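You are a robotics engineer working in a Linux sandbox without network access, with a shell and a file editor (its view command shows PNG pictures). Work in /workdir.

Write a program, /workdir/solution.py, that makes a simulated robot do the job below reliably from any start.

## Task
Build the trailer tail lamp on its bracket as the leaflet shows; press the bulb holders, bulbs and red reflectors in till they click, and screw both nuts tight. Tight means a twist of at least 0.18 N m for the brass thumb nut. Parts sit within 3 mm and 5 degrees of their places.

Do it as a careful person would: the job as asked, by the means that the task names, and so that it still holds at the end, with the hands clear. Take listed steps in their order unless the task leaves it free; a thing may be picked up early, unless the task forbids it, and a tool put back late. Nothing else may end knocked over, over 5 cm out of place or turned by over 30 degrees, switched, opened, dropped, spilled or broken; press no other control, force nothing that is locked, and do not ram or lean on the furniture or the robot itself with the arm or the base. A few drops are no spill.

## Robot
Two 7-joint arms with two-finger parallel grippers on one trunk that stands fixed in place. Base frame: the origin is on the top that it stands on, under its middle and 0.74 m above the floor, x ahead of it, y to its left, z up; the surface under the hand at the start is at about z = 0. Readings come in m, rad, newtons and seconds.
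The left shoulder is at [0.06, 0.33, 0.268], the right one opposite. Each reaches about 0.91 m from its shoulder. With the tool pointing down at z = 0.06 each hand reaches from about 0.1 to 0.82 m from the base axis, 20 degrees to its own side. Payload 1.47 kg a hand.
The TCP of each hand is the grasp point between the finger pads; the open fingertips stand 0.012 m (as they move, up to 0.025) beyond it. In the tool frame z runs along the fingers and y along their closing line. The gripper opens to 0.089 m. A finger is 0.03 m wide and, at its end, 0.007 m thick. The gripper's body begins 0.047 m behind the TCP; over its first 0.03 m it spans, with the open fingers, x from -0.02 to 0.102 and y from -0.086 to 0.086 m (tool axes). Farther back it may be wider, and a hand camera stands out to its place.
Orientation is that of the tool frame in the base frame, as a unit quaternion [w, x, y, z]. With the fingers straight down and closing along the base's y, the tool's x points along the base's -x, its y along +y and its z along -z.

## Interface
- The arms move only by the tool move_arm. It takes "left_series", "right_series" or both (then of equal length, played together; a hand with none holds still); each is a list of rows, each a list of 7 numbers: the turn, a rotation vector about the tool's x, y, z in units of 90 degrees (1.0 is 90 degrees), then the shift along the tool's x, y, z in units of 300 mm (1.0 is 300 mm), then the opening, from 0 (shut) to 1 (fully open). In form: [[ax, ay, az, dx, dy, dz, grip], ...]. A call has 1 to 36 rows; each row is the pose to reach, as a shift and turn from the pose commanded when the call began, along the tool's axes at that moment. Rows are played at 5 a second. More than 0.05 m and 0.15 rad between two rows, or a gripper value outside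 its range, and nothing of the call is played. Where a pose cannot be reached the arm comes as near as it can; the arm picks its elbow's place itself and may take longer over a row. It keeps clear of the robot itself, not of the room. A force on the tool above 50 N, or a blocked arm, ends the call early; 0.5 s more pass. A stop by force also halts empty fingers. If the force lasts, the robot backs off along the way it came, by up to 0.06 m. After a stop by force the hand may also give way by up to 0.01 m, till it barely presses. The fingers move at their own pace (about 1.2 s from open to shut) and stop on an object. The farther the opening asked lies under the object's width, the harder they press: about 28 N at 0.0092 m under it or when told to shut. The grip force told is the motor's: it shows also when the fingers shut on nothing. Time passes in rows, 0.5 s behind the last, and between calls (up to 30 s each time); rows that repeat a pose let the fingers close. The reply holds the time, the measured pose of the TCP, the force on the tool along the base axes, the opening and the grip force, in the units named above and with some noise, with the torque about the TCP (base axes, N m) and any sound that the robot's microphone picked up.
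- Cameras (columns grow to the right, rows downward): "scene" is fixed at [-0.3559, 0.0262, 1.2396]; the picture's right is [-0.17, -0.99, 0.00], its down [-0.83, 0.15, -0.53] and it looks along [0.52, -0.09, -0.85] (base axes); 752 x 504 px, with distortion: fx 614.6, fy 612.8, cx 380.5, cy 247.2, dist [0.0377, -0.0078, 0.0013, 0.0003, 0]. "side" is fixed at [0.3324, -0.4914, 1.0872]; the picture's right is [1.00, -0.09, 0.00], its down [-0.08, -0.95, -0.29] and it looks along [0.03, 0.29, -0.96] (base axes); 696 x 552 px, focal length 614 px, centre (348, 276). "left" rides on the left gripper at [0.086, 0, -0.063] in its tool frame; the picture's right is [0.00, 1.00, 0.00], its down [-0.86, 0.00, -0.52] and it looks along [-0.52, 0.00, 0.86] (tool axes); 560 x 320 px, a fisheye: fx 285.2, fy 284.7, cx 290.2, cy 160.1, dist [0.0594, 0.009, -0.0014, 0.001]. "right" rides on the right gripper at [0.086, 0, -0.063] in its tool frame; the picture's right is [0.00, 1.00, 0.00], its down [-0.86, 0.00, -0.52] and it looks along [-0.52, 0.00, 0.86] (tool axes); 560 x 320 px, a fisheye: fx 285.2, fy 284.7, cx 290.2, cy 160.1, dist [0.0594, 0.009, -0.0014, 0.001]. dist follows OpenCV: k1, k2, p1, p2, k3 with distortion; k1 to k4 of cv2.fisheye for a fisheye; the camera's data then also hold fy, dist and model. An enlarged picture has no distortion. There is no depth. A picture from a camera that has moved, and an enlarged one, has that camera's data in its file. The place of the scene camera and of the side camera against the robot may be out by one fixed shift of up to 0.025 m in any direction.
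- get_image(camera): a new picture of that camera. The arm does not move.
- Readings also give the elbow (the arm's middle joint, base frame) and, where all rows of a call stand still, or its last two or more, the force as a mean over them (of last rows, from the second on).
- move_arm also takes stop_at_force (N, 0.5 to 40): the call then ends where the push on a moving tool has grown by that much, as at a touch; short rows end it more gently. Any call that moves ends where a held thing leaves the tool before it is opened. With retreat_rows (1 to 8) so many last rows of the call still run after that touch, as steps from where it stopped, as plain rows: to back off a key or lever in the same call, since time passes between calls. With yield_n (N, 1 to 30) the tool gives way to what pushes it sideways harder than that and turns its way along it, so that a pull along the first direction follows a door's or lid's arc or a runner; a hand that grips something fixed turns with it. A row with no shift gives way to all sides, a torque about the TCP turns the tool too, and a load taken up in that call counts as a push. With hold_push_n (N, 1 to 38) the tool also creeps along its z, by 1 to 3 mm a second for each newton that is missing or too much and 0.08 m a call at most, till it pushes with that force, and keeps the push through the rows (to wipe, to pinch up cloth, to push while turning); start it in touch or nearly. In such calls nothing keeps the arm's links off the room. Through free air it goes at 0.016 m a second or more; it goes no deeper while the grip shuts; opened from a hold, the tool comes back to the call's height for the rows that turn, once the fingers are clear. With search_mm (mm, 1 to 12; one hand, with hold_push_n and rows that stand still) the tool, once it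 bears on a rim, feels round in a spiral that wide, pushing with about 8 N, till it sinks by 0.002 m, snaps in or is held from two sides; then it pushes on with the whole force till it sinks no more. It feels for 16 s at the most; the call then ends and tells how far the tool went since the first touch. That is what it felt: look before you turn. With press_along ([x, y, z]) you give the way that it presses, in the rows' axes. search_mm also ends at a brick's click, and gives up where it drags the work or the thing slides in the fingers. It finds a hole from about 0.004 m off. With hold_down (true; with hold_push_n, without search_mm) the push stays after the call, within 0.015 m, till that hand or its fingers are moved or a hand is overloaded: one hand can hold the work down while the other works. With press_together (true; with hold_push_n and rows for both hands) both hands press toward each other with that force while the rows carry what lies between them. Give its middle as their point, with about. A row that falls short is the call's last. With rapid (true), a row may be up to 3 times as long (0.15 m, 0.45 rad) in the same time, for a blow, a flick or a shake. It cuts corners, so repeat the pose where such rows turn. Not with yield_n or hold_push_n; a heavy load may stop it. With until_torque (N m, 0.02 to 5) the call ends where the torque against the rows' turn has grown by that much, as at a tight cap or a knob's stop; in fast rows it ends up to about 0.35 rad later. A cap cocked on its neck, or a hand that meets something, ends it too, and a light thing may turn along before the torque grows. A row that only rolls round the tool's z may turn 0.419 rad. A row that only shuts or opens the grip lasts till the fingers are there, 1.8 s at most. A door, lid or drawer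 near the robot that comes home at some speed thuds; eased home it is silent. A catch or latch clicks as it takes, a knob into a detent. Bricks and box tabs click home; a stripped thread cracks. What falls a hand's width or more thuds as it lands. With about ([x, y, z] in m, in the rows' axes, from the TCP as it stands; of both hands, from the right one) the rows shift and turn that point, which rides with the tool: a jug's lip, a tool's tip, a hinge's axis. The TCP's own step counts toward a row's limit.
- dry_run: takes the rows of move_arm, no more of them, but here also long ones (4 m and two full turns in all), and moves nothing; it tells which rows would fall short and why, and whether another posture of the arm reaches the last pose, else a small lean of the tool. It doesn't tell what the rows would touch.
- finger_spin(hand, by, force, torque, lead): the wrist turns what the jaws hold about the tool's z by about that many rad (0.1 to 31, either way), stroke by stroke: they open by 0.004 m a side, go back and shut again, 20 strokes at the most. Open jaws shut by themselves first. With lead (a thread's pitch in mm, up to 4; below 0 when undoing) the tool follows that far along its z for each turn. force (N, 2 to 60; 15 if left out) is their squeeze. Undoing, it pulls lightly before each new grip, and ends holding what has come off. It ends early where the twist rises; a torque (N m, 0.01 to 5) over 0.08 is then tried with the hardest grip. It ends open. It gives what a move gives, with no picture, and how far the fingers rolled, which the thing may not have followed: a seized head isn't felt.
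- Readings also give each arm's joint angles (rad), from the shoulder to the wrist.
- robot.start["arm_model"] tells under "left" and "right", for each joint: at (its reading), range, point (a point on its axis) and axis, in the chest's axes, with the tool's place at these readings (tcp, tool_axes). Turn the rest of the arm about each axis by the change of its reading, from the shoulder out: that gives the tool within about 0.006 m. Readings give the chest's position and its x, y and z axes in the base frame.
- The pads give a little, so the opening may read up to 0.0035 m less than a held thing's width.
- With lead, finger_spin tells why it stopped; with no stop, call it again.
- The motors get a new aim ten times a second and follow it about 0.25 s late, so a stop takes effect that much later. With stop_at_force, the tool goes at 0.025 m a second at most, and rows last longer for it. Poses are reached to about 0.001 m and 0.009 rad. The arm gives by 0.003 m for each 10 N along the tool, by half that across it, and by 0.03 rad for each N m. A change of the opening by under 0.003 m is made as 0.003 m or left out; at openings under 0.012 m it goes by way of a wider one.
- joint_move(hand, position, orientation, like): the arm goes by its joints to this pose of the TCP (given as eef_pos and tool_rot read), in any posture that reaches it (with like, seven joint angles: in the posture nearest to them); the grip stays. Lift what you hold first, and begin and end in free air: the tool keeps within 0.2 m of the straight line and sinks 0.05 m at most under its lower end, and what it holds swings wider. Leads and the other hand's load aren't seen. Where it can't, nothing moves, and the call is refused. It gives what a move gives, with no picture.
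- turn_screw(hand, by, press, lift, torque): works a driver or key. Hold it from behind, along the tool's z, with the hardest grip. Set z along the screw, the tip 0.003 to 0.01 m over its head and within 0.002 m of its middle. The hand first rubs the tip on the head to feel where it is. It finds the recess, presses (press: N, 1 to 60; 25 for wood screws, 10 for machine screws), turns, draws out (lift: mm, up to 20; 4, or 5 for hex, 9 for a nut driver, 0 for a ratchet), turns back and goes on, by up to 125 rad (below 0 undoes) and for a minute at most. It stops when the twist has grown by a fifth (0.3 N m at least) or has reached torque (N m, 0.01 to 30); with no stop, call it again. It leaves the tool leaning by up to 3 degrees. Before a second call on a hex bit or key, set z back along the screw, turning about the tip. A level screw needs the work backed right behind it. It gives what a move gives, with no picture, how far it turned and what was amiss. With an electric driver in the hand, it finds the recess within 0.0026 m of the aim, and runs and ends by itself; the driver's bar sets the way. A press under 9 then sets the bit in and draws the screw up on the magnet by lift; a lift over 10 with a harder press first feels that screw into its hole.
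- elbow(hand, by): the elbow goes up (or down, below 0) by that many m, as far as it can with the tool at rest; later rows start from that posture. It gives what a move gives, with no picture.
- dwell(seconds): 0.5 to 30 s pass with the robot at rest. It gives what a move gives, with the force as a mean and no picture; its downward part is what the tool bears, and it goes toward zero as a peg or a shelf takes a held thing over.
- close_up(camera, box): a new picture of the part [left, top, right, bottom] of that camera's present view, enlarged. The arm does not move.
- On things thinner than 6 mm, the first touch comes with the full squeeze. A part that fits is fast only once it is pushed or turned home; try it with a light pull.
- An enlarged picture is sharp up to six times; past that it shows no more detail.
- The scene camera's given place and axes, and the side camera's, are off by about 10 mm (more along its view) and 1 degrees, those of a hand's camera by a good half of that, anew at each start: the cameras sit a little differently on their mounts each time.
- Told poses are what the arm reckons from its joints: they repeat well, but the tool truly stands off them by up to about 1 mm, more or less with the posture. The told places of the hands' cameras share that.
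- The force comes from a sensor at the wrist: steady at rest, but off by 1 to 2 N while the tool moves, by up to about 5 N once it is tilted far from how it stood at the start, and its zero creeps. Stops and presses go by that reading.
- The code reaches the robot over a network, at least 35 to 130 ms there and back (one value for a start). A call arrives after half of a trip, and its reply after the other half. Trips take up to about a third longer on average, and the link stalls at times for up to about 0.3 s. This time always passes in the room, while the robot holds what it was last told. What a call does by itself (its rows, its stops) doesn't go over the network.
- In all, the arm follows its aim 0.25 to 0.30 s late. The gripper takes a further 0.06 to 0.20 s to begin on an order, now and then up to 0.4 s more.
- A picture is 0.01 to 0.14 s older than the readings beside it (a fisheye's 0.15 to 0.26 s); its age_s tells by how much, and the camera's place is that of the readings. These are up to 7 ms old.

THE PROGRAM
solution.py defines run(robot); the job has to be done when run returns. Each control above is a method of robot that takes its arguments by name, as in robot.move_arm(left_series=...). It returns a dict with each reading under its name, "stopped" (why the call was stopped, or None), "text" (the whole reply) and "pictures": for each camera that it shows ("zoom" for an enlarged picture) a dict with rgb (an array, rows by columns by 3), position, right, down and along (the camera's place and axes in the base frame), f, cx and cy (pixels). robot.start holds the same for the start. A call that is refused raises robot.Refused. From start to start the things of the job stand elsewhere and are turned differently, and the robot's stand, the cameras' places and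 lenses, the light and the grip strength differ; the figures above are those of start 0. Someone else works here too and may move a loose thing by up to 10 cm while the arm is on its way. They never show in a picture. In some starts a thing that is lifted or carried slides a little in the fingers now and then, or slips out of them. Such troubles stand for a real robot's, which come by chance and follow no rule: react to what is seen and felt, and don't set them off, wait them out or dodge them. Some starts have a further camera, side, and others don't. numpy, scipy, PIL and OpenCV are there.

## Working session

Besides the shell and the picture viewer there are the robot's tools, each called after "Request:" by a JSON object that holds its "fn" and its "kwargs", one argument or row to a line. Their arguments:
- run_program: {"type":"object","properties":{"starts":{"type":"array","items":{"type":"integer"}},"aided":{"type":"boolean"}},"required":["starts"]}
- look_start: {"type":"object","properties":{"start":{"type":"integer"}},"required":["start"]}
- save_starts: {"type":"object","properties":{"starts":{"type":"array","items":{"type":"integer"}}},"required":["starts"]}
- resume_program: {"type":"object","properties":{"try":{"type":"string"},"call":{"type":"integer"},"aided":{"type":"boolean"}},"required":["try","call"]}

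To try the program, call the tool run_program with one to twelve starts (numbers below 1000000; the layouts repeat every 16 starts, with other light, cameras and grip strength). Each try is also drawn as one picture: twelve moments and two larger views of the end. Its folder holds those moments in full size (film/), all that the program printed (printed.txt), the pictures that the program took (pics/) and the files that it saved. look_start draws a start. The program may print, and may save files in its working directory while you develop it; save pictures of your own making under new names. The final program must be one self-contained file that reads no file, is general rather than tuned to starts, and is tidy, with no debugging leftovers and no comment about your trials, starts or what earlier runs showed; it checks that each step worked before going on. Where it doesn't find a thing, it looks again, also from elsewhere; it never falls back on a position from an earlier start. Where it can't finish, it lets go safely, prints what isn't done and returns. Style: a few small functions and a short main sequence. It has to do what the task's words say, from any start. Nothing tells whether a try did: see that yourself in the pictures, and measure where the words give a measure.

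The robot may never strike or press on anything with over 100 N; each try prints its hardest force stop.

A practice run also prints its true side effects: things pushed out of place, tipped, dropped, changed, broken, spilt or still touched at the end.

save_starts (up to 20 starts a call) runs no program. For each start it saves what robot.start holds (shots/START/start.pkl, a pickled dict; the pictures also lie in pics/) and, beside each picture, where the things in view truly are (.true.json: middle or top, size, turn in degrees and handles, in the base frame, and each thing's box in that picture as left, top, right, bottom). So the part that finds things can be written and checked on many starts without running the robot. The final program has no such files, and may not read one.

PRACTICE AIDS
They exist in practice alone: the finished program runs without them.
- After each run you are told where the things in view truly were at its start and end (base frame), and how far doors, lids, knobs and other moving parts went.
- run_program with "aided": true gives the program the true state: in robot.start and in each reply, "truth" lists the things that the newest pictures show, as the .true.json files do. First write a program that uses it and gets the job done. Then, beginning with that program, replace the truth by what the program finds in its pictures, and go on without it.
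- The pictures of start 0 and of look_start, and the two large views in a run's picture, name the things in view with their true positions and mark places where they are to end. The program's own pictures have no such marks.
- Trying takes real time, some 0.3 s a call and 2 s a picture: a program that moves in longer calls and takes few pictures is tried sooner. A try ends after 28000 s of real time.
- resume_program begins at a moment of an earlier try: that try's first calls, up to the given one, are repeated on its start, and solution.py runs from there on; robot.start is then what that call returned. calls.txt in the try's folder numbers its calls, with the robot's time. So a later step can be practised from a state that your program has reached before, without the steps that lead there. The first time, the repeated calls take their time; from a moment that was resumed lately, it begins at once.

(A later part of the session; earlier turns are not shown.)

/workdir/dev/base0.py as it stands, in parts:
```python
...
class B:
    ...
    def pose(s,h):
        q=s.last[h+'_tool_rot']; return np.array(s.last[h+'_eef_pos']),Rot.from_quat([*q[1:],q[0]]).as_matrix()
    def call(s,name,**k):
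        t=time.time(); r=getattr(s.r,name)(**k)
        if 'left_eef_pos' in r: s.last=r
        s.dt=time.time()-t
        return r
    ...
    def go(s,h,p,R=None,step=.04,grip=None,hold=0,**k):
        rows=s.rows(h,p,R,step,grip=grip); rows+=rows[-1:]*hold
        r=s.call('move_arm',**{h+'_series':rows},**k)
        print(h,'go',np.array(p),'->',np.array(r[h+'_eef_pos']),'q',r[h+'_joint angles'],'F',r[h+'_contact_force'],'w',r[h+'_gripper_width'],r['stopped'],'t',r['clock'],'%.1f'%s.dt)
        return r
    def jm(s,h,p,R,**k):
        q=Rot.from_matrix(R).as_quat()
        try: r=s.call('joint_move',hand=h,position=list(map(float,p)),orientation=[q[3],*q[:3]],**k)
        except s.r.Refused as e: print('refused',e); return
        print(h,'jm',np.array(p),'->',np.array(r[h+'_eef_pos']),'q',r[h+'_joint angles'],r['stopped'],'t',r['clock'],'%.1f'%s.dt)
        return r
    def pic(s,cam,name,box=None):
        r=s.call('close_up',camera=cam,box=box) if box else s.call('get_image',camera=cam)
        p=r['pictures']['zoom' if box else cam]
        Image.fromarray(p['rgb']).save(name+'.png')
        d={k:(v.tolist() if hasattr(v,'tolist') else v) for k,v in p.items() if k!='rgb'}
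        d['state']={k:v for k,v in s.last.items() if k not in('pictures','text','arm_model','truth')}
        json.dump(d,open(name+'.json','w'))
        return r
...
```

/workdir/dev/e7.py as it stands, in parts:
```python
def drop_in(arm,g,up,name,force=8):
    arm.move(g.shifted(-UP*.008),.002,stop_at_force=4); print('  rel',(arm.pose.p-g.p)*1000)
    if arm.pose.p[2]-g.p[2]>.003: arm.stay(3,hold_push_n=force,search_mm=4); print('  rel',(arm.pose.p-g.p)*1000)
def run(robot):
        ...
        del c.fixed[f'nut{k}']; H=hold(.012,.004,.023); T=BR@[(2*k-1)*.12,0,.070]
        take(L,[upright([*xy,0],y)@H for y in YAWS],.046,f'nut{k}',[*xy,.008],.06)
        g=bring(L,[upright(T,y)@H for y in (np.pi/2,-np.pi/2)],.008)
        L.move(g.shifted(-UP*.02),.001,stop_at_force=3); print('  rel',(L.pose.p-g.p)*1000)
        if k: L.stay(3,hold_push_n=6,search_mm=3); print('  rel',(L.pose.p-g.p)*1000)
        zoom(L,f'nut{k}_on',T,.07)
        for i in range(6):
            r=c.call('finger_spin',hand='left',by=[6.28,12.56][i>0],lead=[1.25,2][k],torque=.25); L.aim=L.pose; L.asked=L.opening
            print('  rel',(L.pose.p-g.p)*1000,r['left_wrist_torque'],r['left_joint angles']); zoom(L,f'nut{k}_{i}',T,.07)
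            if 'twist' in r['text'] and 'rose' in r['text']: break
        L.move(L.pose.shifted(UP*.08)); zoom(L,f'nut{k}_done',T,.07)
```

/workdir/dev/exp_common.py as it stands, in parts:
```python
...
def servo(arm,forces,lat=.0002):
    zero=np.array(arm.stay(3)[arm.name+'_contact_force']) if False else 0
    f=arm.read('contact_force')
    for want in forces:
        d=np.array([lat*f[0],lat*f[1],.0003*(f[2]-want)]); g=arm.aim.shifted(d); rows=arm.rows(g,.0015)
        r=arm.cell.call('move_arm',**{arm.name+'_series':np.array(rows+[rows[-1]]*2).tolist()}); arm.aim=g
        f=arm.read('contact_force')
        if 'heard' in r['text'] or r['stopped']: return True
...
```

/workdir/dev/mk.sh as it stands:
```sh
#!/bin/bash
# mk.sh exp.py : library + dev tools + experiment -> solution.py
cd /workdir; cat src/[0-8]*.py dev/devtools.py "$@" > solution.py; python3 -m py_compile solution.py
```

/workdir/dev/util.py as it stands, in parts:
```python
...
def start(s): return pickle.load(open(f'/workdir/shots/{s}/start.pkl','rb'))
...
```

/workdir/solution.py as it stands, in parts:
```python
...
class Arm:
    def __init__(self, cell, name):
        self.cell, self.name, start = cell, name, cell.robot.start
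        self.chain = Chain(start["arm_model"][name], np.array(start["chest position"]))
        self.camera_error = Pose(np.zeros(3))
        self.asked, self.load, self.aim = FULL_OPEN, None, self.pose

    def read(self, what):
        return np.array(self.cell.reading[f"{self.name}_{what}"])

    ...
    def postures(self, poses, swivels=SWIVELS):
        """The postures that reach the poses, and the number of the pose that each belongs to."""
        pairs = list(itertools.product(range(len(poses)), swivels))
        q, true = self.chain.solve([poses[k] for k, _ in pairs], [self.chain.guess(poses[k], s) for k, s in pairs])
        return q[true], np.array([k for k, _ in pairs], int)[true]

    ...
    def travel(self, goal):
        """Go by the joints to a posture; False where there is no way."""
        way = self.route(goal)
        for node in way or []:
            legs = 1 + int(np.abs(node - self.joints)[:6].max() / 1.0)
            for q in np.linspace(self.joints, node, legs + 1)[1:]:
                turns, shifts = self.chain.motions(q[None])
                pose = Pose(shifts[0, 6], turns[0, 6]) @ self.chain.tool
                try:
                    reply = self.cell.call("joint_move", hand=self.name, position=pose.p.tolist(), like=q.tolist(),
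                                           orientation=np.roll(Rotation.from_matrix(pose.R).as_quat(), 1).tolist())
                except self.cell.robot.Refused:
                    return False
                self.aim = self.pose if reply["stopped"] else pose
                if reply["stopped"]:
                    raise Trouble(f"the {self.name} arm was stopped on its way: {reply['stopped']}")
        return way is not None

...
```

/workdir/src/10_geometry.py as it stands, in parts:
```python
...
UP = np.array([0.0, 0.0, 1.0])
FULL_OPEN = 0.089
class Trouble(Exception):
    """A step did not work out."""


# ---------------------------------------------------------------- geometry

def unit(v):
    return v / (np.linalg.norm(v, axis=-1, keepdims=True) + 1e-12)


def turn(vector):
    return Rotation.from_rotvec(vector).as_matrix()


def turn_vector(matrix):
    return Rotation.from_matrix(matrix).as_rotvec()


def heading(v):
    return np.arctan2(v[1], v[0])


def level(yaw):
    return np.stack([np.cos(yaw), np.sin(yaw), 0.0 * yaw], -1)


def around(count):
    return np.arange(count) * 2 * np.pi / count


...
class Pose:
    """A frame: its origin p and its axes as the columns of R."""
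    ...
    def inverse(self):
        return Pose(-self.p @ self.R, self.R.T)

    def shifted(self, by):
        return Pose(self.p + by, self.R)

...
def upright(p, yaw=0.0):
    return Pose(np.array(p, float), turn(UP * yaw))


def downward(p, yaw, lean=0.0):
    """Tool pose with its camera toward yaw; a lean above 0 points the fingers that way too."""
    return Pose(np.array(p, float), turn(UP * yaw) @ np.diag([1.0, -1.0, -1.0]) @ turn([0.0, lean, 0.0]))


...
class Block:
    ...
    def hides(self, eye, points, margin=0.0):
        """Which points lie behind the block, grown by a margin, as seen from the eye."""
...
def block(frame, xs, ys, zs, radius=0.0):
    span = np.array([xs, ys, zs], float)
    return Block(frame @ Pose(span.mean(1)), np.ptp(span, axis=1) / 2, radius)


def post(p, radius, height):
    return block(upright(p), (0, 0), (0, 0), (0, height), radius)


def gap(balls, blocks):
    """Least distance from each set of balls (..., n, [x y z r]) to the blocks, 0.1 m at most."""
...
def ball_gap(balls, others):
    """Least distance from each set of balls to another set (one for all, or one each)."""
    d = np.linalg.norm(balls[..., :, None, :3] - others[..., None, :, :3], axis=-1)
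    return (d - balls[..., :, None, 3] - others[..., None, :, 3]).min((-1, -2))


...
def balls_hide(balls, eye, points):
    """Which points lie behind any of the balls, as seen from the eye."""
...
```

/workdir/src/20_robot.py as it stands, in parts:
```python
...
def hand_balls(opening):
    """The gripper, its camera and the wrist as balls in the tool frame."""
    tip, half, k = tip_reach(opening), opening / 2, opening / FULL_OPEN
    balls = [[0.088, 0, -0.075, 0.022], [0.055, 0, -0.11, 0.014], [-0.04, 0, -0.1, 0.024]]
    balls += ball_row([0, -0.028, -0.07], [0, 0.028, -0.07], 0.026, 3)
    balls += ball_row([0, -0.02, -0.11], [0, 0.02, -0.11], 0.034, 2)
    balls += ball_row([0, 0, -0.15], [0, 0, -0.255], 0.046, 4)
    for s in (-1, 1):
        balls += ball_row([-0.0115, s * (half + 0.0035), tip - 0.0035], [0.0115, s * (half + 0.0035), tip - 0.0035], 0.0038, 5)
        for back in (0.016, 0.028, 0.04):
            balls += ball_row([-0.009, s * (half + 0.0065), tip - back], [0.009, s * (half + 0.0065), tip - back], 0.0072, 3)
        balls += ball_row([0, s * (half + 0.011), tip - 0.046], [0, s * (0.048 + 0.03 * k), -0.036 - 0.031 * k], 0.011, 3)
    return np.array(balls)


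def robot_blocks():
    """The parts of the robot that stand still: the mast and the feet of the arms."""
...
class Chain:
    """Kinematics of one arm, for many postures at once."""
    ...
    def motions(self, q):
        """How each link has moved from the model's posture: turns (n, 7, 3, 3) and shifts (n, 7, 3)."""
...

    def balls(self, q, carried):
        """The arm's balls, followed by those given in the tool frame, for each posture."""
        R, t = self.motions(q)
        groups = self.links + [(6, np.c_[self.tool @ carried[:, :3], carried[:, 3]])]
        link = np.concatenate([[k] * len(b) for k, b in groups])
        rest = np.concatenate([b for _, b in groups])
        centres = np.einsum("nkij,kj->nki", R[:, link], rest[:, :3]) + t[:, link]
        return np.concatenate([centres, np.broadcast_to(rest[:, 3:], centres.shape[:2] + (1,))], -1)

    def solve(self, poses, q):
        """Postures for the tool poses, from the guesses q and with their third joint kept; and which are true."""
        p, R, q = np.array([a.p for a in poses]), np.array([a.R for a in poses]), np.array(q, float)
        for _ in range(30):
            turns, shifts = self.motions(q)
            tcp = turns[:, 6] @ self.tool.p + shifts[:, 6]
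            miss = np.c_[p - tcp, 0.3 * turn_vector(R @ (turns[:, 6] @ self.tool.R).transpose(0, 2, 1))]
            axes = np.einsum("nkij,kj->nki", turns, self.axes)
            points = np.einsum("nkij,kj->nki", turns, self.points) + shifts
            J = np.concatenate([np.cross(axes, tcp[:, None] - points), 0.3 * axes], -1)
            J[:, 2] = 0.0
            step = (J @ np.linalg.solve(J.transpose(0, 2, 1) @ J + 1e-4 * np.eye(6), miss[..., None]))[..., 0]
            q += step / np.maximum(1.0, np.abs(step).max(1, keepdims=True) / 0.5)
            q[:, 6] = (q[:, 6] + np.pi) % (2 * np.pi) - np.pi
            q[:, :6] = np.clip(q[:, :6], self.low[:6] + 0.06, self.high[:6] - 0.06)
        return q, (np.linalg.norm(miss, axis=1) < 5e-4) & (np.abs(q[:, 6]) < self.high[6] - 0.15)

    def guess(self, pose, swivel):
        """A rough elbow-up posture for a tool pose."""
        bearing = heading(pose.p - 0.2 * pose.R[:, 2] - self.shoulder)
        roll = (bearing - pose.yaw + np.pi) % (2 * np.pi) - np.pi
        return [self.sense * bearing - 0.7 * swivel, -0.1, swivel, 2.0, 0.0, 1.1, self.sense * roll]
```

```bash
cd /workdir; python3 - <<'EOF'
s=open('src/20_robot.py').read()
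s=s.replace('''    def balls(self, q, carried):''','''    def poses(self, q):
        turns, shifts = self.motions(q)
        return [Pose(t, R) @ self.tool for R, t in zip(turns[:, 6], shifts[:, 6])]

    def balls(self, q, carried):''')
s=s.replace('''    balls = [[0.088, 0, -0.075, 0.022]''','''    balls = [[0.088, 0, -0.075, 0.022]''')
s=s.replace("np.abs(q[:, 6]) < self.high[6] - 0.15)","np.abs(q[:, 6]) < self.high[6] - 0.12)")
open('src/20_robot.py','w').write(s)
EOF
cat > src/30_motion.py <<'EOF'
# ---------------------------------------------------------------- moving the arms

JOINT_WEIGHTS = np.array([1.0, 1.0, 1.0, 1.0, 0.7, 0.7, 0.35])
ON_THE_WAY = np.array([0.015, 0.004, 0.05])  # room kept from things, from the robot and from the table


class Cell:
    """The robot, its newest readings and what is known to stand around it."""

    def __init__(self, robot):
        self.robot, self.reading, self.random = robot, robot.start, np.random.default_rng(0)
        self.own, self.fixed, self.parts, self.lamp = robot_blocks(), {}, [], None
        self.arms = [Arm(self, "left"), Arm(self, "right")]

    def call(self, control, **arguments):
        reply = getattr(self.robot, control)(**arguments)
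        if "left_eef_pos" in reply:
            self.reading = reply
        return reply

    def obstacles(self, but=()):
        loose = [part.blocks() for part in self.parts if part not in but and part.in_hand is None]
        return [b for blocks in [*self.fixed.values(), *loose] for b in blocks]


class Arm:
    """One arm. Once it has a rest posture, it waits there whenever the other arm works."""

    def __init__(self, cell, name):
        self.cell, self.name, start = cell, name, cell.robot.start
        self.chain = Chain(start["arm_model"][name], np.array(start["chest position"]))
        self.camera_error = Pose(np.zeros(3))
        self.asked, self.load, self.rest, self.resting, self.aim = FULL_OPEN, None, None, False, self.pose

    def read(self, what):
        return np.array(self.cell.reading[f"{self.name}_{what}"])

    @property
    def other(self):
        return self.cell.arms[self.name == "left"]

    @property
    def pose(self):
        return Pose(self.read("eef_pos"), Rotation.from_quat(np.roll(self.read("tool_rot"), -1)).as_matrix())

    @property
    def opening(self):
        return float(np.clip(self.read("gripper_width"), 0.0, FULL_OPEN))

    @property
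    def joints(self):
        return self.read("joint angles")

    def carried(self):
        """The balls of the hand and of what it holds, in the tool frame."""
        hand = hand_balls(self.opening)
        return hand if self.load is None else np.r_[hand, self.load.shape.balls(self.load.in_hand)]

    def clearance(self, q, carried, but=()):
        """For each posture, the room that is left to the things around, to the robot itself and to the table."""
        tcp = len(self.chain.balls(q[:1], carried)[0])
        balls = self.chain.balls(q, np.r_[carried, np.zeros((1, 4))])
        balls, tcp = balls[:, :tcp], balls[:, tcp, :2]
        waiting = self.other.joints if self.other.rest is None else self.other.rest
        other = self.other.chain.balls(waiting[None], hand_balls(FULL_OPEN))[0]
        big = balls[0, :, 3] > 0.02
        robot = [gap(balls[:, 2:], self.cell.own), ball_gap(balls[:, big], other[other[:, 3] > 0.02]) - 0.048,
                 ball_gap(balls[:, 10:][:, big[10:]], balls[:, :4]) + 0.01]
        robot += [np.linalg.norm(tcp - arm.chain.shoulder[:2], axis=1) - 0.102 for arm in self.cell.arms]
        return np.c_[gap(balls, self.cell.obstacles(but)), np.min(robot, 0), (balls[..., 2] - balls[..., 3]).min(1)]

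    def postures(self, poses, swivels=(0.0, 0.7, -0.7)):
        """The postures that reach the poses, and the number of the pose that each belongs to."""
        pairs = list(itertools.product(range(len(poses)), swivels))
        q, true = self.chain.solve([poses[k] for k, _ in pairs], [self.chain.guess(poses[k], s) for k, s in pairs])
        return q[true], np.array([k for k, _ in pairs], int)[true]

    def effort(self, q):
        """How far the postures are from the present one, and how awkward they are."""
        return 0.1 * np.linalg.norm((q - self.joints) * JOINT_WEIGHTS, axis=1) + 0.2 * np.abs(q[:, 2]) + 0.05 * q[:, 4] ** 2

    def waypoints(self, ends):
        """Clear postures to pass through between two ends: above and near them, and scattered over the table."""
        random, foot = self.cell.random, self.chain.shoulder * [1, 1, 0]
        raised = [(pose.shifted(UP * z), q) for pose, q in zip(self.chain.poses(ends), ends) for z in (0.04, 0.08, 0.15, 0.25)]
        spots = [downward(foot + level(a) * r + UP * (0.11 + 0.4 * z ** 2), a + roll)
                 for a, r, z, roll in random.uniform([-2.6, 0.22, 0.0, -2.6], [2.6, 0.6, 1.0, 2.6], (120, 4))]
        q = np.r_[self.chain.solve(*zip(*raised))[0], self.postures(spots, (0.0,))[0],
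                  np.repeat(ends, 40, 0) + random.normal(0, 0.2, (80, 7)) + [0, -0.1, 0, 0, 0, 0.1, 0]]
        q = q[((q > self.chain.low + 0.05) & (q < self.chain.high - 0.05)).all(1)]
        return q[(self.clearance(q, self.carried()) > ON_THE_WAY + 0.005).all(1)]

    def route(self, goal, direct=True):
        """Postures that lead to the goal with nothing in between, or None. A load is kept low."""
        carried, nodes = self.carried(), np.array([self.joints, goal])
        ends = self.clearance(nodes, carried)

        def free(a, b):
            steps = np.linspace(nodes[a], nodes[b], 3 + int(np.abs(nodes[a] - nodes[b]) @ JOINT_WEIGHTS / 0.06))
            need = np.min([ON_THE_WAY] + [np.minimum(0.8 * ends[k], ends[k]) - 0.002 for k in (a, b) if k < 2], 0)
            return (self.clearance(steps, carried) > need).all()

        if direct and free(0, 1):
            return [goal]
        nodes = np.r_[nodes, self.waypoints(nodes)]
        height = np.array([pose.p[2] for pose in self.chain.poses(nodes)]) * (4.0 if self.load else 0.0)
        cost = (np.linalg.norm((nodes[:, None] - nodes) * JOINT_WEIGHTS, axis=2) + 0.3) * (1 + height[:, None] + height)
        cost[0, 1], checked = 0.0, set()
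        for _ in range(250):
            before, way = dijkstra(cost, indices=0, return_predecessors=True)[1], [1]
            while way[0] > 0:
                way.insert(0, before[way[0]])
            if way[0] < 0:
                break
            for a, b in zip(way, way[1:]):
                if (a, b) not in checked and not free(a, b):
                    cost[a, b] = cost[b, a] = 0.0
                    break
                checked.add((a, b))
            else:
                return list(nodes[way[1:]])
        return None

    def swing(self, goal):
        """Go by the joints to a posture, in legs on which the tool runs nearly straight."""
        path = np.array([pose.p for pose in self.chain.poses(np.linspace(self.joints, goal, 9))])
        if np.abs(path - np.linspace(path[0], path[-1], 9)).max() > 0.09 or path[:, 2].min() < path[[0, -1], 2].min() - 0.025:
            self.swing((self.joints + goal) / 2)
            return self.swing(goal)
        pose = self.chain.poses(goal[None])[0]
        reply = self.cell.call("joint_move", hand=self.name, position=pose.p.tolist(), like=goal.tolist(),
                               orientation=np.roll(Rotation.from_matrix(pose.R).as_quat(), 1).tolist())
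        self.resting = False
        if self.heed(reply, pose)["stopped"]:
            raise Trouble(f"the {self.name} arm was stopped on its way")

    def travel(self, goal, tries=2):
        """Go to a posture round whatever is in the way; False where there is no way."""
        if self.other.rest is not None and not self.other.resting:
            self.other.park()
        for attempt in range(tries):
            way = self.route(goal, direct=attempt == 0)
            try:
                for node in way or []:
                    self.swing(node)
            except self.cell.robot.Refused:
                continue
            if way:
                return True
        return False

    def park(self):
        if not self.travel(self.rest, tries=5):
            raise Trouble(f"the {self.name} arm finds no way out of the other's way")
        self.resting = True

    def choose_rest(self):
        """Find a high, folded posture that is out of the way of the work, and go there."""
        foot, side = self.chain.shoulder * [1, 1, 0], np.sign(self.chain.shoulder[1])
        poses = [downward(foot + level(a * side) * 0.24 + UP * 0.42, a * side) for a in np.arange(0.6, 2.5, 0.2)]
        q, k = self.postures(poses, (0.0,))
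        room = self.clearance(q, self.carried())[:, :2].min(1)
        self.rest = q[np.argmax(30 * np.minimum(room, 0.07) - np.abs(k - 5) * 0.05)]
        self.park()

    def heed(self, reply, goal):
        """Keep track of where the arm was sent, and notice when its load is gone."""
        self.aim = self.pose if reply["stopped"] or goal is None else goal
        if self.load and (self.opening < self.load.kind.width / 2 or "left the tool" in (reply["stopped"] or "")):
            raise Slipped(f"the {self.load} slipped out of the fingers")
        return reply

    def rows(self, goal, step):
        shift, spin = (goal.p - self.aim.p) @ self.aim.R, turn_vector(self.aim.R.T @ goal.R)
        count = int(min(32, max(np.linalg.norm(shift) / step, np.linalg.norm(spin) / 0.12))) + 1
        return [[*(spin * k / (np.pi / 2)), *(shift * k / 0.3), self.asked / FULL_OPEN] for k in np.arange(1, count + 1) / count]

    def move(self, goal, step=0.03, linger=0, **options):
        """Go straight to a pose, in rows of about the given length."""
        rows = self.rows(goal, step)
        reply = self.cell.call("move_arm", **{self.name + "_series": np.array(rows + rows[-1:] * linger).tolist()}, **options)
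        return self.heed(reply, None if "hold_push_n" in options else goal)

    def can_move(self, goal):
        return "short" not in self.cell.call("dry_run", **{self.name + "_series": np.array(self.rows(goal, 0.02)).tolist()})["text"]

    def set_fingers(self, opening):
        self.asked = float(np.clip(opening, 0.0, FULL_OPEN))
        return self.move(self.aim, linger=1)


EOF
python3 - <<'EOF'
s=open('/workdir/src/10_geometry.py').read()
s=s.replace('''    """A step did not work out."""
''','''    """A step did not work out."""


class Slipped(Trouble):
    """The held part has left the fingers."""
''')
open('/workdir/src/10_geometry.py','w').write(s)
EOF
cat > src/40_looking.py <<'EOF'
# ---------------------------------------------------------------- taking pictures

CAMERA = Pose(np.array([0.086, 0.0, -0.063]), turn([0.0, -0.543, 0.0]) @ turn([0.0, 0.0, np.pi / 2]))


class View:
    """An enlarged picture from a hand's camera, round a point and some angle to each side of it."""

    def __init__(self, arm, point, angle):
        cell, lens = arm.cell, arm.cell.robot.start["pictures"][arm.name]
        x, y, z = (arm.pose @ CAMERA).inverse() @ point
        off = np.arctan2(np.hypot(x, y), z)
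        middle = [lens["cx"], lens["cy"]] + lens["f"] * off * (1 + lens["dist"][0] * off ** 2) * unit(np.array([x, y]))
        size, half = np.array(lens["rgb"].shape[1::-1]), lens["f"] * angle * np.array([1.0, 0.6])
        middle = np.clip(middle, half, size - half)
        cell.call("dwell", seconds=0.5)
        picture = cell.call("close_up", camera=arm.name, box=np.r_[middle - half, middle + half].astype(int).tolist())["pictures"]["zoom"]
        self.arm, self.rgb, self.f = arm, np.asarray(picture["rgb"], np.float32), picture["f"]
        self.centre = np.array([picture["cx"], picture["cy"]]) - 0.5
        axes = np.array([picture["right"], picture["down"], picture["along"]]).T
        self.told, self.tool = Pose(np.array(picture["position"]), Rotation.from_matrix(axes).as_matrix()), arm.pose
        self.balls = np.concatenate([a.chain.balls(a.joints[None], hand_balls(a.opening)[a is arm:])[0] for a in cell.arms])
        self.grains = {}

    @property
    def camera(self):
        return self.told @ self.arm.camera_error

    def pixels(self, points):
        local = self.camera.inverse() @ points
        return local[..., :2] / np.maximum(local[..., 2:], 1e-3) * self.f + self.centre

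    def rays(self, pixels):
        return np.c_[(pixels - self.centre) / self.f, np.ones(len(pixels))] @ self.camera.R.T

    def sees(self, points, blocks=(), margin=0.0):
        """Which points are in the picture and hidden neither by the robot nor by the blocks."""
        pixels, eye = self.pixels(points), self.camera.p
        seen = ((pixels > 2) & (pixels < np.array(self.rgb.shape[1::-1]) - 3)).all(1)
        seen[seen] = ~balls_hide(self.balls + [0, 0, 0, margin / 3], eye, points[seen])
        for b in [*self.arm.cell.own, *blocks]:
            seen[seen] = ~b.hides(eye, points[seen], margin)
        return seen


def viewpoints(arm, point, distance, slant, yaws):
    """Clear postures from which the arm's camera sees a point, each with a cost."""
    sight = CAMERA.R @ unit(np.array([0.0, -0.12, 1.0]))
    tools = [downward([0, 0, 0], yaw, lean) for yaw in yaws for lean in (-0.35, 0.0, 0.3, 0.6, 0.9, 1.2)]
    tools = [t.shifted(point - t @ (CAMERA.p + sight * distance)) for t in tools]
    q, k = arm.postures(tools)
    if not len(q):
        return []
    carried, blocks = arm.carried(), arm.cell.own + arm.cell.obstacles()
    clear = (arm.clearance(q, carried) > ON_THE_WAY + [0.01, 0.01, 0.01]).all(1)
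    found = []
    for posture, tool, balls in zip(q[clear], np.array(tools)[k[clear]], arm.chain.balls(q, carried[1:])[clear]):
        eye, spots = tool @ CAMERA.p, point + np.r_[level(around(4)) * 0.02, [UP * 0]] + UP * 0.045
        hidden = np.any([balls_hide(balls, eye, spots)] + [b.hides(eye, spots) for b in blocks], 0).mean()
        cost = 3 * hidden + 2 * abs(np.arccos(unit(eye - point)[2]) - slant) + arm.effort(posture[None])[0] + 0.7 * arm.resting
        found.append((cost, arm, posture))
    return found


def look_at(arms, point, distance, angle, slant=0.3, yaws=around(12), whim=0.0):
    """Take a picture of a point from some distance; with a whim, from a less obvious side."""
    found = [f for arm in arms for f in viewpoints(arm, point, distance, slant, yaws)]
    found.sort(key=lambda f: f[0] + whim * f[1].cell.random.random())
    for _, arm, posture in found[:4]:
        if arm.travel(posture, tries=1):
            return View(arm, point, angle)
    return None


EOF
cat > dev/devtools.py <<'EOF'
# ---- dev tools
import json, time, pickle
from PIL import Image
np.set_printoptions(precision=4,suppress=True,linewidth=170)
LOG=open('log.txt','w',buffering=1)
def log(*a): print(*a,file=LOG)
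_call=Cell.call
def _logged(self,control,**a):
    self.n=getattr(self,'n',0)+1
    try: r=_call(self,control,**a)
    except Exception as e:
        log(f'  [{self.n}] {control} REFUSED {e}',{k:np.round(v,3).tolist() for k,v in a.items() if k in('position','like')}); raise
    h=a.get('hand') or ('left' if 'left_series' in a else 'right')
    std=('clock','left_eef','left_tool','left_contact','left_wrist','left_gripper','left_joint','left_elbow','right_eef','right_tool','right_contact','right_wrist','right_gripper','right_joint','right_elbow','chest','left joints','right joints','truth','stops so far','left_mean','right_mean')
    extra=' | '.join(l for l in r['text'].split('\n') if not l.startswith(std))
    extra=extra.replace('; the commanded pose now lies on the row\'s line, as far along as the tool got','').replace('the force on the tool changed by as much as was asked','FORCE').replace('; the commanded pose is now the measured one','')
    if 'left_eef_pos' in r and (control!='dwell' or extra):
        o={k:v for k,v in a.items() if not k.endswith('series') and k not in('hand','position','orientation','like','press_along')}
        log(f"  [{self.n}] {r['clock']:.0f}s {control[:5]} {h[0]} {o or ''} p{r[h+'_eef_pos']} F{r[h+'_contact_force']} w{r[h+'_gripper_width']} {extra}".replace(', ',','))
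    elif control=='dry_run' and 'short' in r['text']: log(f'  [{self.n}] dry',r['text'])
    return r
Cell.call=_logged
_view=View.__init__
TAG=['']
def _saved(self,arm,point,angle):
    _view(self,arm,point,angle); c=arm.cell; self.name=f'v{c.n:04d}{TAG[0]}'
    Image.fromarray(self.rgb.astype(np.uint8)).save(self.name+'.png')
    d={k:getattr(self,k) for k in('f','centre','balls')}
    d.update(arm=arm.name,point=np.array(point),told=(self.told.p,self.told.R),tool=(self.tool.p,self.tool.R),error=(arm.camera_error.p,arm.camera_error.R),reading={k:v for k,v in c.reading.items() if k not in('pictures','text','arm_model','truth')},lamp=c.lamp and (c.lamp.p,c.lamp.R))
    pickle.dump(d,open(self.name+'.pkl','wb')); log('  picture',self.name)
View.__init__=_saved
def revive(robot,s=8):
    """after a resume: give robot.start an arm model and readings"""
    st=pickle.load(open(f'/workdir/shots/{s}/start.pkl','rb'))
    if 'left_eef_pos' not in robot.start: robot.start.update({k:v for k,v in robot.dwell(seconds=.5).items() if k!='pictures'})
    robot.start['arm_model']=robot.start.get('arm_model') or st['arm_model']; robot.start['pictures']=st['pictures']
EOF
cat > dev/e9.py <<'EOF'
def run(robot):
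    c=Cell(robot); T=robot.start['truth']; T=T['things'] if isinstance(T,dict) else T
    g=[t for t in T if 'gasket' in t['name']][0]; pickle.dump(T,open('truth.pkl','wb'))
    v=level(np.radians(g['yaw'])); p=np.array(g['centre'])*[1,1,0]; v*=np.sign(v@p); yaw=heading(v)-np.pi/2
    TAG[0]='out'
    for arm in c.arms:
        side=np.sign(arm.chain.shoulder[1]); a=-.45*side
        pose=downward(arm.chain.shoulder*[1,1,0]+level(a)*.27+UP*.44,a,.6)
        q,_=arm.postures([pose],(0.,)); log(q,arm.travel(q[0],tries=4))
        View(arm,arm.pose@CAMERA@[0,-.05,1],.75)
    B=upright(p+level(yaw)*.225,yaw); c.lamp=B
    c.fixed['bench']=[block(B,(-.28,.26),(.14,.4),(0,.1)),block(B,(-.28,.26),(.19,.4),(0,.32)),block(B,(-2,2),(.39,.6),(0,2)),post(B@[.53,.32,0],.09,.14),block(B,(-.14,.14),(-.03,.03),(0,.03))]
    for arm in c.arms: arm.choose_rest()
    for arm in c.arms[::-1]:
        TAG[0]='cal'
        for k in range(3):
            look_at([arm],B@[0,-.02,0],.3,.55,.45,yaws=k*2*np.pi/3+np.array([-.6,-.2,.2,.6]))
        TAG[0]='sur'
        for u in (-.45,-.16,.16,.45):
            for v in (-.32,-.05,.22):
                P=B@[u,v if abs(u)>.3 else min(v,.1),0]
                if (P[1]>0)==(arm.name=='left') and P[0]>-.12:
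                    if not look_at([arm],P,.42,.55,.35): log('no view',P)
    print('clock',c.reading['clock'],'cpu',time.process_time())
EOF
dev/mk.sh dev/e9.py; cat > dev/log.sh <<'EOF'
#!/bin/bash
d=${1:-$(ls -d /workdir/runs/* | tail -1)}; echo $d; cut -c1-${W:-220} $d/log.txt
EOF
```

```text
(no output)
```

Request:
{"fn": "run_program", "kwargs": {
  "starts": [0,1],
  "aided": true
}}

```text
start 0: the program ran to its end; ended at 116 s after 60 calls; force stops 0; side effects: none; picture: runs/015_start0/film.png
truly, at the start (base frame, m): blue lamp gasket middle [0.244, -0.003, 0.014], turned 45.0 degrees; black lamp cover middle [0.494, -0.444, 0.017], turned 46.0 degrees; chrome reflector cup middle [0.558, -0.513, 0.013], turned 77.0 degrees; orange lamp lens middle [0.296, -0.3, 0.019], turned -13.0 degrees; chrome reflector cup middle [0.709, -0.322, 0.013], turned 171.0 degrees; red lamp lens middle [0.617, -0.46, 0.019], turned 41.0 degrees; chrome reflector cup middle [0.58, -0.246, 0.013], turned 93.0 degrees; white lamp lens middle [0.718, -0.504, 0.019], turned -156.0 degrees; nylon washer middle [0.14, 0.082, 0.02], turned -41.0 degrees; nylon washer middle [0.178, 0.049, 0.02], turned -41.0 degrees; orange bulb holder middle [0.061, -0.223, 0.014], turned 153.0 degrees; orange lamp bulb middle [0.178, -0.163, 0.009], turned -148.0 degrees; red bulb holder middle [0.448, -0.063, 0.014], turned -76.0 degrees; red lamp bulb middle [0.207, -0.327, 0.009], turned -140.0 degrees; white bulb holder middle [-0.03, 0.078, 0.014], turned -9.0 degrees; white lamp bulb middle [0.255, -0.208, 0.01], turned 18.0 degrees
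truly, at the end (base frame, m): blue lamp gasket middle [0.244, -0.003, 0.014], turned 45.0 degrees; black lamp cover middle [0.494, -0.444, 0.017], turned 46.0 degrees; chrome reflector cup middle [0.558, -0.513, 0.013], turned 77.0 degrees; orange lamp lens middle [0.296, -0.3, 0.019], turned -13.0 degrees; chrome reflector cup middle [0.709, -0.322, 0.013], turned 171.0 degrees; red lamp lens middle [0.617, -0.46, 0.019], turned 41.0 degrees; chrome reflector cup middle [0.58, -0.246, 0.013], turned 93.0 degrees; white lamp lens middle [0.718, -0.504, 0.019], turned -156.0 degrees; nylon washer middle [0.14, 0.082, 0.02], turned -41.0 degrees; nylon washer middle [0.178, 0.049, 0.02], turned -41.0 degrees; orange bulb holder middle [0.061, -0.223, 0.014], turned 153.0 degrees; orange lamp bulb middle [0.178, -0.163, 0.009], turned -148.0 degrees; red bulb holder middle [0.448, -0.063, 0.014], turned -76.0 degrees; red lamp bulb middle [0.207, -0.327, 0.009], turned -140.0 degrees; white bulb holder middle [-0.03, 0.078, 0.014], turned -9.0 degrees; white lamp bulb middle [0.255, -0.208, 0.01], turned 18.0 degrees
clock 115.9 cpu 33.997025957

start 1: the program ran to its end; ended at 94 s after 66 calls; force stops 0; side effects: none; picture: runs/015_start1/film.png
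truly, at the start (base frame, m): blue lamp gasket middle [0.202, -0.024, 0.014], turned 3.0 degrees; black lamp cover middle [0.22, -0.475, 0.017], turned 0.0 degrees; chrome reflector cup middle [0.328, -0.393, 0.013], turned 112.0 degrees; orange lamp lens middle [0.197, -0.566, 0.019], turned -3.0 degrees; chrome reflector cup middle [0.058, -0.668, 0.013], turned -103.0 degrees; red lamp lens middle [-0.039, -0.39, 0.019], turned 48.0 degrees; chrome reflector cup middle [0.401, -0.653, 0.013], turned -56.0 degrees; white lamp lens middle [0.234, -0.692, 0.019], turned -89.0 degrees; nylon washer middle [0.094, 0.118, 0.02], turned -94.0 degrees; nylon washer middle [0.091, 0.068, 0.02], turned -94.0 degrees; orange bulb holder middle [-0.044, -0.188, 0.014], turned 79.0 degrees; orange lamp bulb middle [0.215, 0.114, 0.01], turned -80.0 degrees; red bulb holder middle [0.363, 0.118, 0.014], turned -74.0 degrees; red lamp bulb middle [0.153, -0.155, 0.013], turned -139.0 degrees; white bulb holder middle [0.327, -0.182, 0.014], turned 162.0 degrees; white lamp bulb middle [-0.077, 0.066, 0.009], turned 175.0 degrees
truly, at the end (base frame, m): blue lamp gasket middle [0.202, -0.024, 0.014], turned 3.0 degrees; black lamp cover middle [0.22, -0.475, 0.017], turned 0.0 degrees; chrome reflector cup middle [0.328, -0.393, 0.013], turned 112.0 degrees; orange lamp lens middle [0.197, -0.566, 0.019], turned -3.0 degrees; chrome reflector cup middle [0.058, -0.668, 0.013], turned -103.0 degrees; red lamp lens middle [-0.039, -0.39, 0.019], turned 48.0 degrees; chrome reflector cup middle [0.401, -0.653, 0.013], turned -56.0 degrees; white lamp lens middle [0.234, -0.692, 0.019], turned -89.0 degrees; nylon washer middle [0.094, 0.118, 0.02], turned -94.0 degrees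; nylon washer middle [0.091, 0.068, 0.02], turned -94.0 degrees; orange bulb holder middle [-0.044, -0.188, 0.014], turned 79.0 degrees; orange lamp bulb middle [0.215, 0.114, 0.01], turned -80.0 degrees; red bulb holder middle [0.363, 0.118, 0.014], turned -74.0 degrees; red lamp bulb middle [0.153, -0.155, 0.013], turned -139.0 degrees; white bulb holder middle [0.327, -0.182, 0.014], turned 162.0 degrees; white lamp bulb middle [-0.077, 0.066, 0.009], turned 175.0 degrees
clock 93.5 cpu 6.236046376
```

```bash
cd /workdir; ls runs | tail -3; dev/log.sh | cut -c1-110 | head -70
```

```text
014_start8
015_start0
015_start1
/workdir/runs/015_start1
  [1] 4s joint l  p[0.3031,0.2133,0.4395] F[0.1,0.1,0.0] w0.0889 
[[ 0.4499 -1.1362  0.      2.4505  0.0001  1.2274 -0.0002]] True
  picture v0003out
  [4] 8s joint r  p[0.3032,-0.2124,0.4403] F[-0.6,0.5,-0.8] w0.0889 
[[ 0.4495 -1.1366  0.      2.4506  0.0004  1.2275 -0.0007]] True
  picture v0006out
  [7] 12s joint l  p[0.2755,0.4701,0.4254] F[0.2,0.1,0.2] w0.0889 
  [8] 14s joint l  p[0.0527,0.5699,0.42] F[0.3,0.1,0.1] w0.0889 
  [9] 16s joint r  p[0.2762,-0.47,0.4256] F[-0.7,0.1,-0.4] w0.0889 
  [10] 17s joint r  p[0.0521,-0.5697,0.4199] F[-0.3,0.7,-0.1] w0.0889 
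  [11] 20s joint r  p[0.2241,-0.2704,0.2106] F[-0.1,0.2,-0.2] w0.0889 
  picture v0013cal
  [14] 24s joint r  p[0.1969,-0.2128,0.2101] F[-0.1,-0.1,-0.1] w0.0889 
  picture v0016cal
  [17] joint_move REFUSED it found no way there; nothing moved {'position': [0.197, -0.287, 0.21], 'like': [0.
  [18] 30s joint r  p[0.2388,-0.1156,0.1598] F[0.1,-0.2,0.9] w0.0889 
  picture v0020cal
  [21] 34s joint r  p[0.0669,-0.0855,0.3092] F[0.3,0.0,0.1] w0.0889 
  [22] 35s joint r  p[-0.0284,-0.106,0.3201] F[-0.1,-0.1,0.1] w0.0889 
  picture v0024sur
  [25] 38s joint r  p[0.1561,-0.1786,0.3199] F[-0.6,-0.2,-0.2] w0.0889 
  picture v0027sur
  [28] 41s joint r  p[0.2623,-0.1587,0.3197] F[-0.3,0.3,-0.5] w0.0889 
  picture v0030sur
  [31] 44s joint r  p[0.2659,-0.4081,0.273] F[0.5,0.1,0.5] w0.0889 
  [32] 46s joint r  p[0.0726,-0.5232,0.2664] F[1.2,0.7,0.7] w0.0889 
  picture v0034sur
  [35] 50s joint r  p[0.172,-0.4976,0.3199] F[-0.5,0.3,-0.3] w0.0889 
  picture v0037sur
  [38] 53s joint r  p[0.2794,-0.4783,0.3203] F[-0.1,0.0,-0.3] w0.0889 
  picture v0040sur
  [41] 57s joint r  p[-0.0829,-0.6281,0.3198] F[0.0,-0.1,-0.1] w0.0889 
  picture v0043sur
  [44] 60s joint r  p[0.1127,-0.6572,0.3195] F[0.0,0.0,0.0] w0.0889 
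  picture v0046sur
  [47] 63s joint r  p[0.3721,-0.6862,0.3199] F[-0.1,0.0,-0.4] w0.0889 
  picture v0049sur
  [50] 68s joint r  p[0.0529,-0.5702,0.4201] F[0.1,-0.1,-0.3] w0.0889 
  [51] 70s joint l  p[0.4252,0.3881,0.4312] F[0.0,0.4,0.0] w0.0889 
  [52] 72s joint l  p[0.4312,0.1215,0.4451] F[0.0,0.3,-0.1] w0.0889 
  [53] 74s joint l  p[0.2471,-0.1054,0.4614] F[0.0,0.1,0.2] w0.0889 
  [54] 76s joint l  p[0.2018,-0.1429,0.1849] F[0.2,-0.3,0.2] w0.0889 
  picture v0056cal
  [57] 83s joint l  p[0.2387,-0.1155,0.1607] F[-0.1,0.2,0.3] w0.0889 
  picture v0059cal
  [60] 86s joint l  p[0.2459,-0.03,0.1757] F[0.1,-0.1,0.3] w0.0889 
  [61] 89s joint l  p[0.1408,0.1117,0.32] F[0.6,-0.1,0.2] w0.0889 
  picture v0063sur
  [64] 92s joint l  p[0.3669,0.1374,0.3201] F[0.1,0.0,0.0] w0.0889 
  picture v0066sur
```

```bash
cd /workdir; ls; ls src dev runs | head -100
```

```text
__pycache__
dev
pics
runs
shots
solution.py
src
start0
dev:
ba.py
base0.py
devtools.py
e1.py
e2.py
e3.py
e4.py
e5.py
e6.py
e7.py
e8.py
e9.py
exp_common.py
lib.py
log.sh
mk.sh
util.py

runs:
002_start0
004_start24
005_start24
006_start24
007_start8
008_start8
009_start8
010_start8
011_start8
012_start8
013_start8
014_start8
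015_start0
015_start1

src:
10_geometry.py
20_robot.py
30_motion.py
40_looking.py
```

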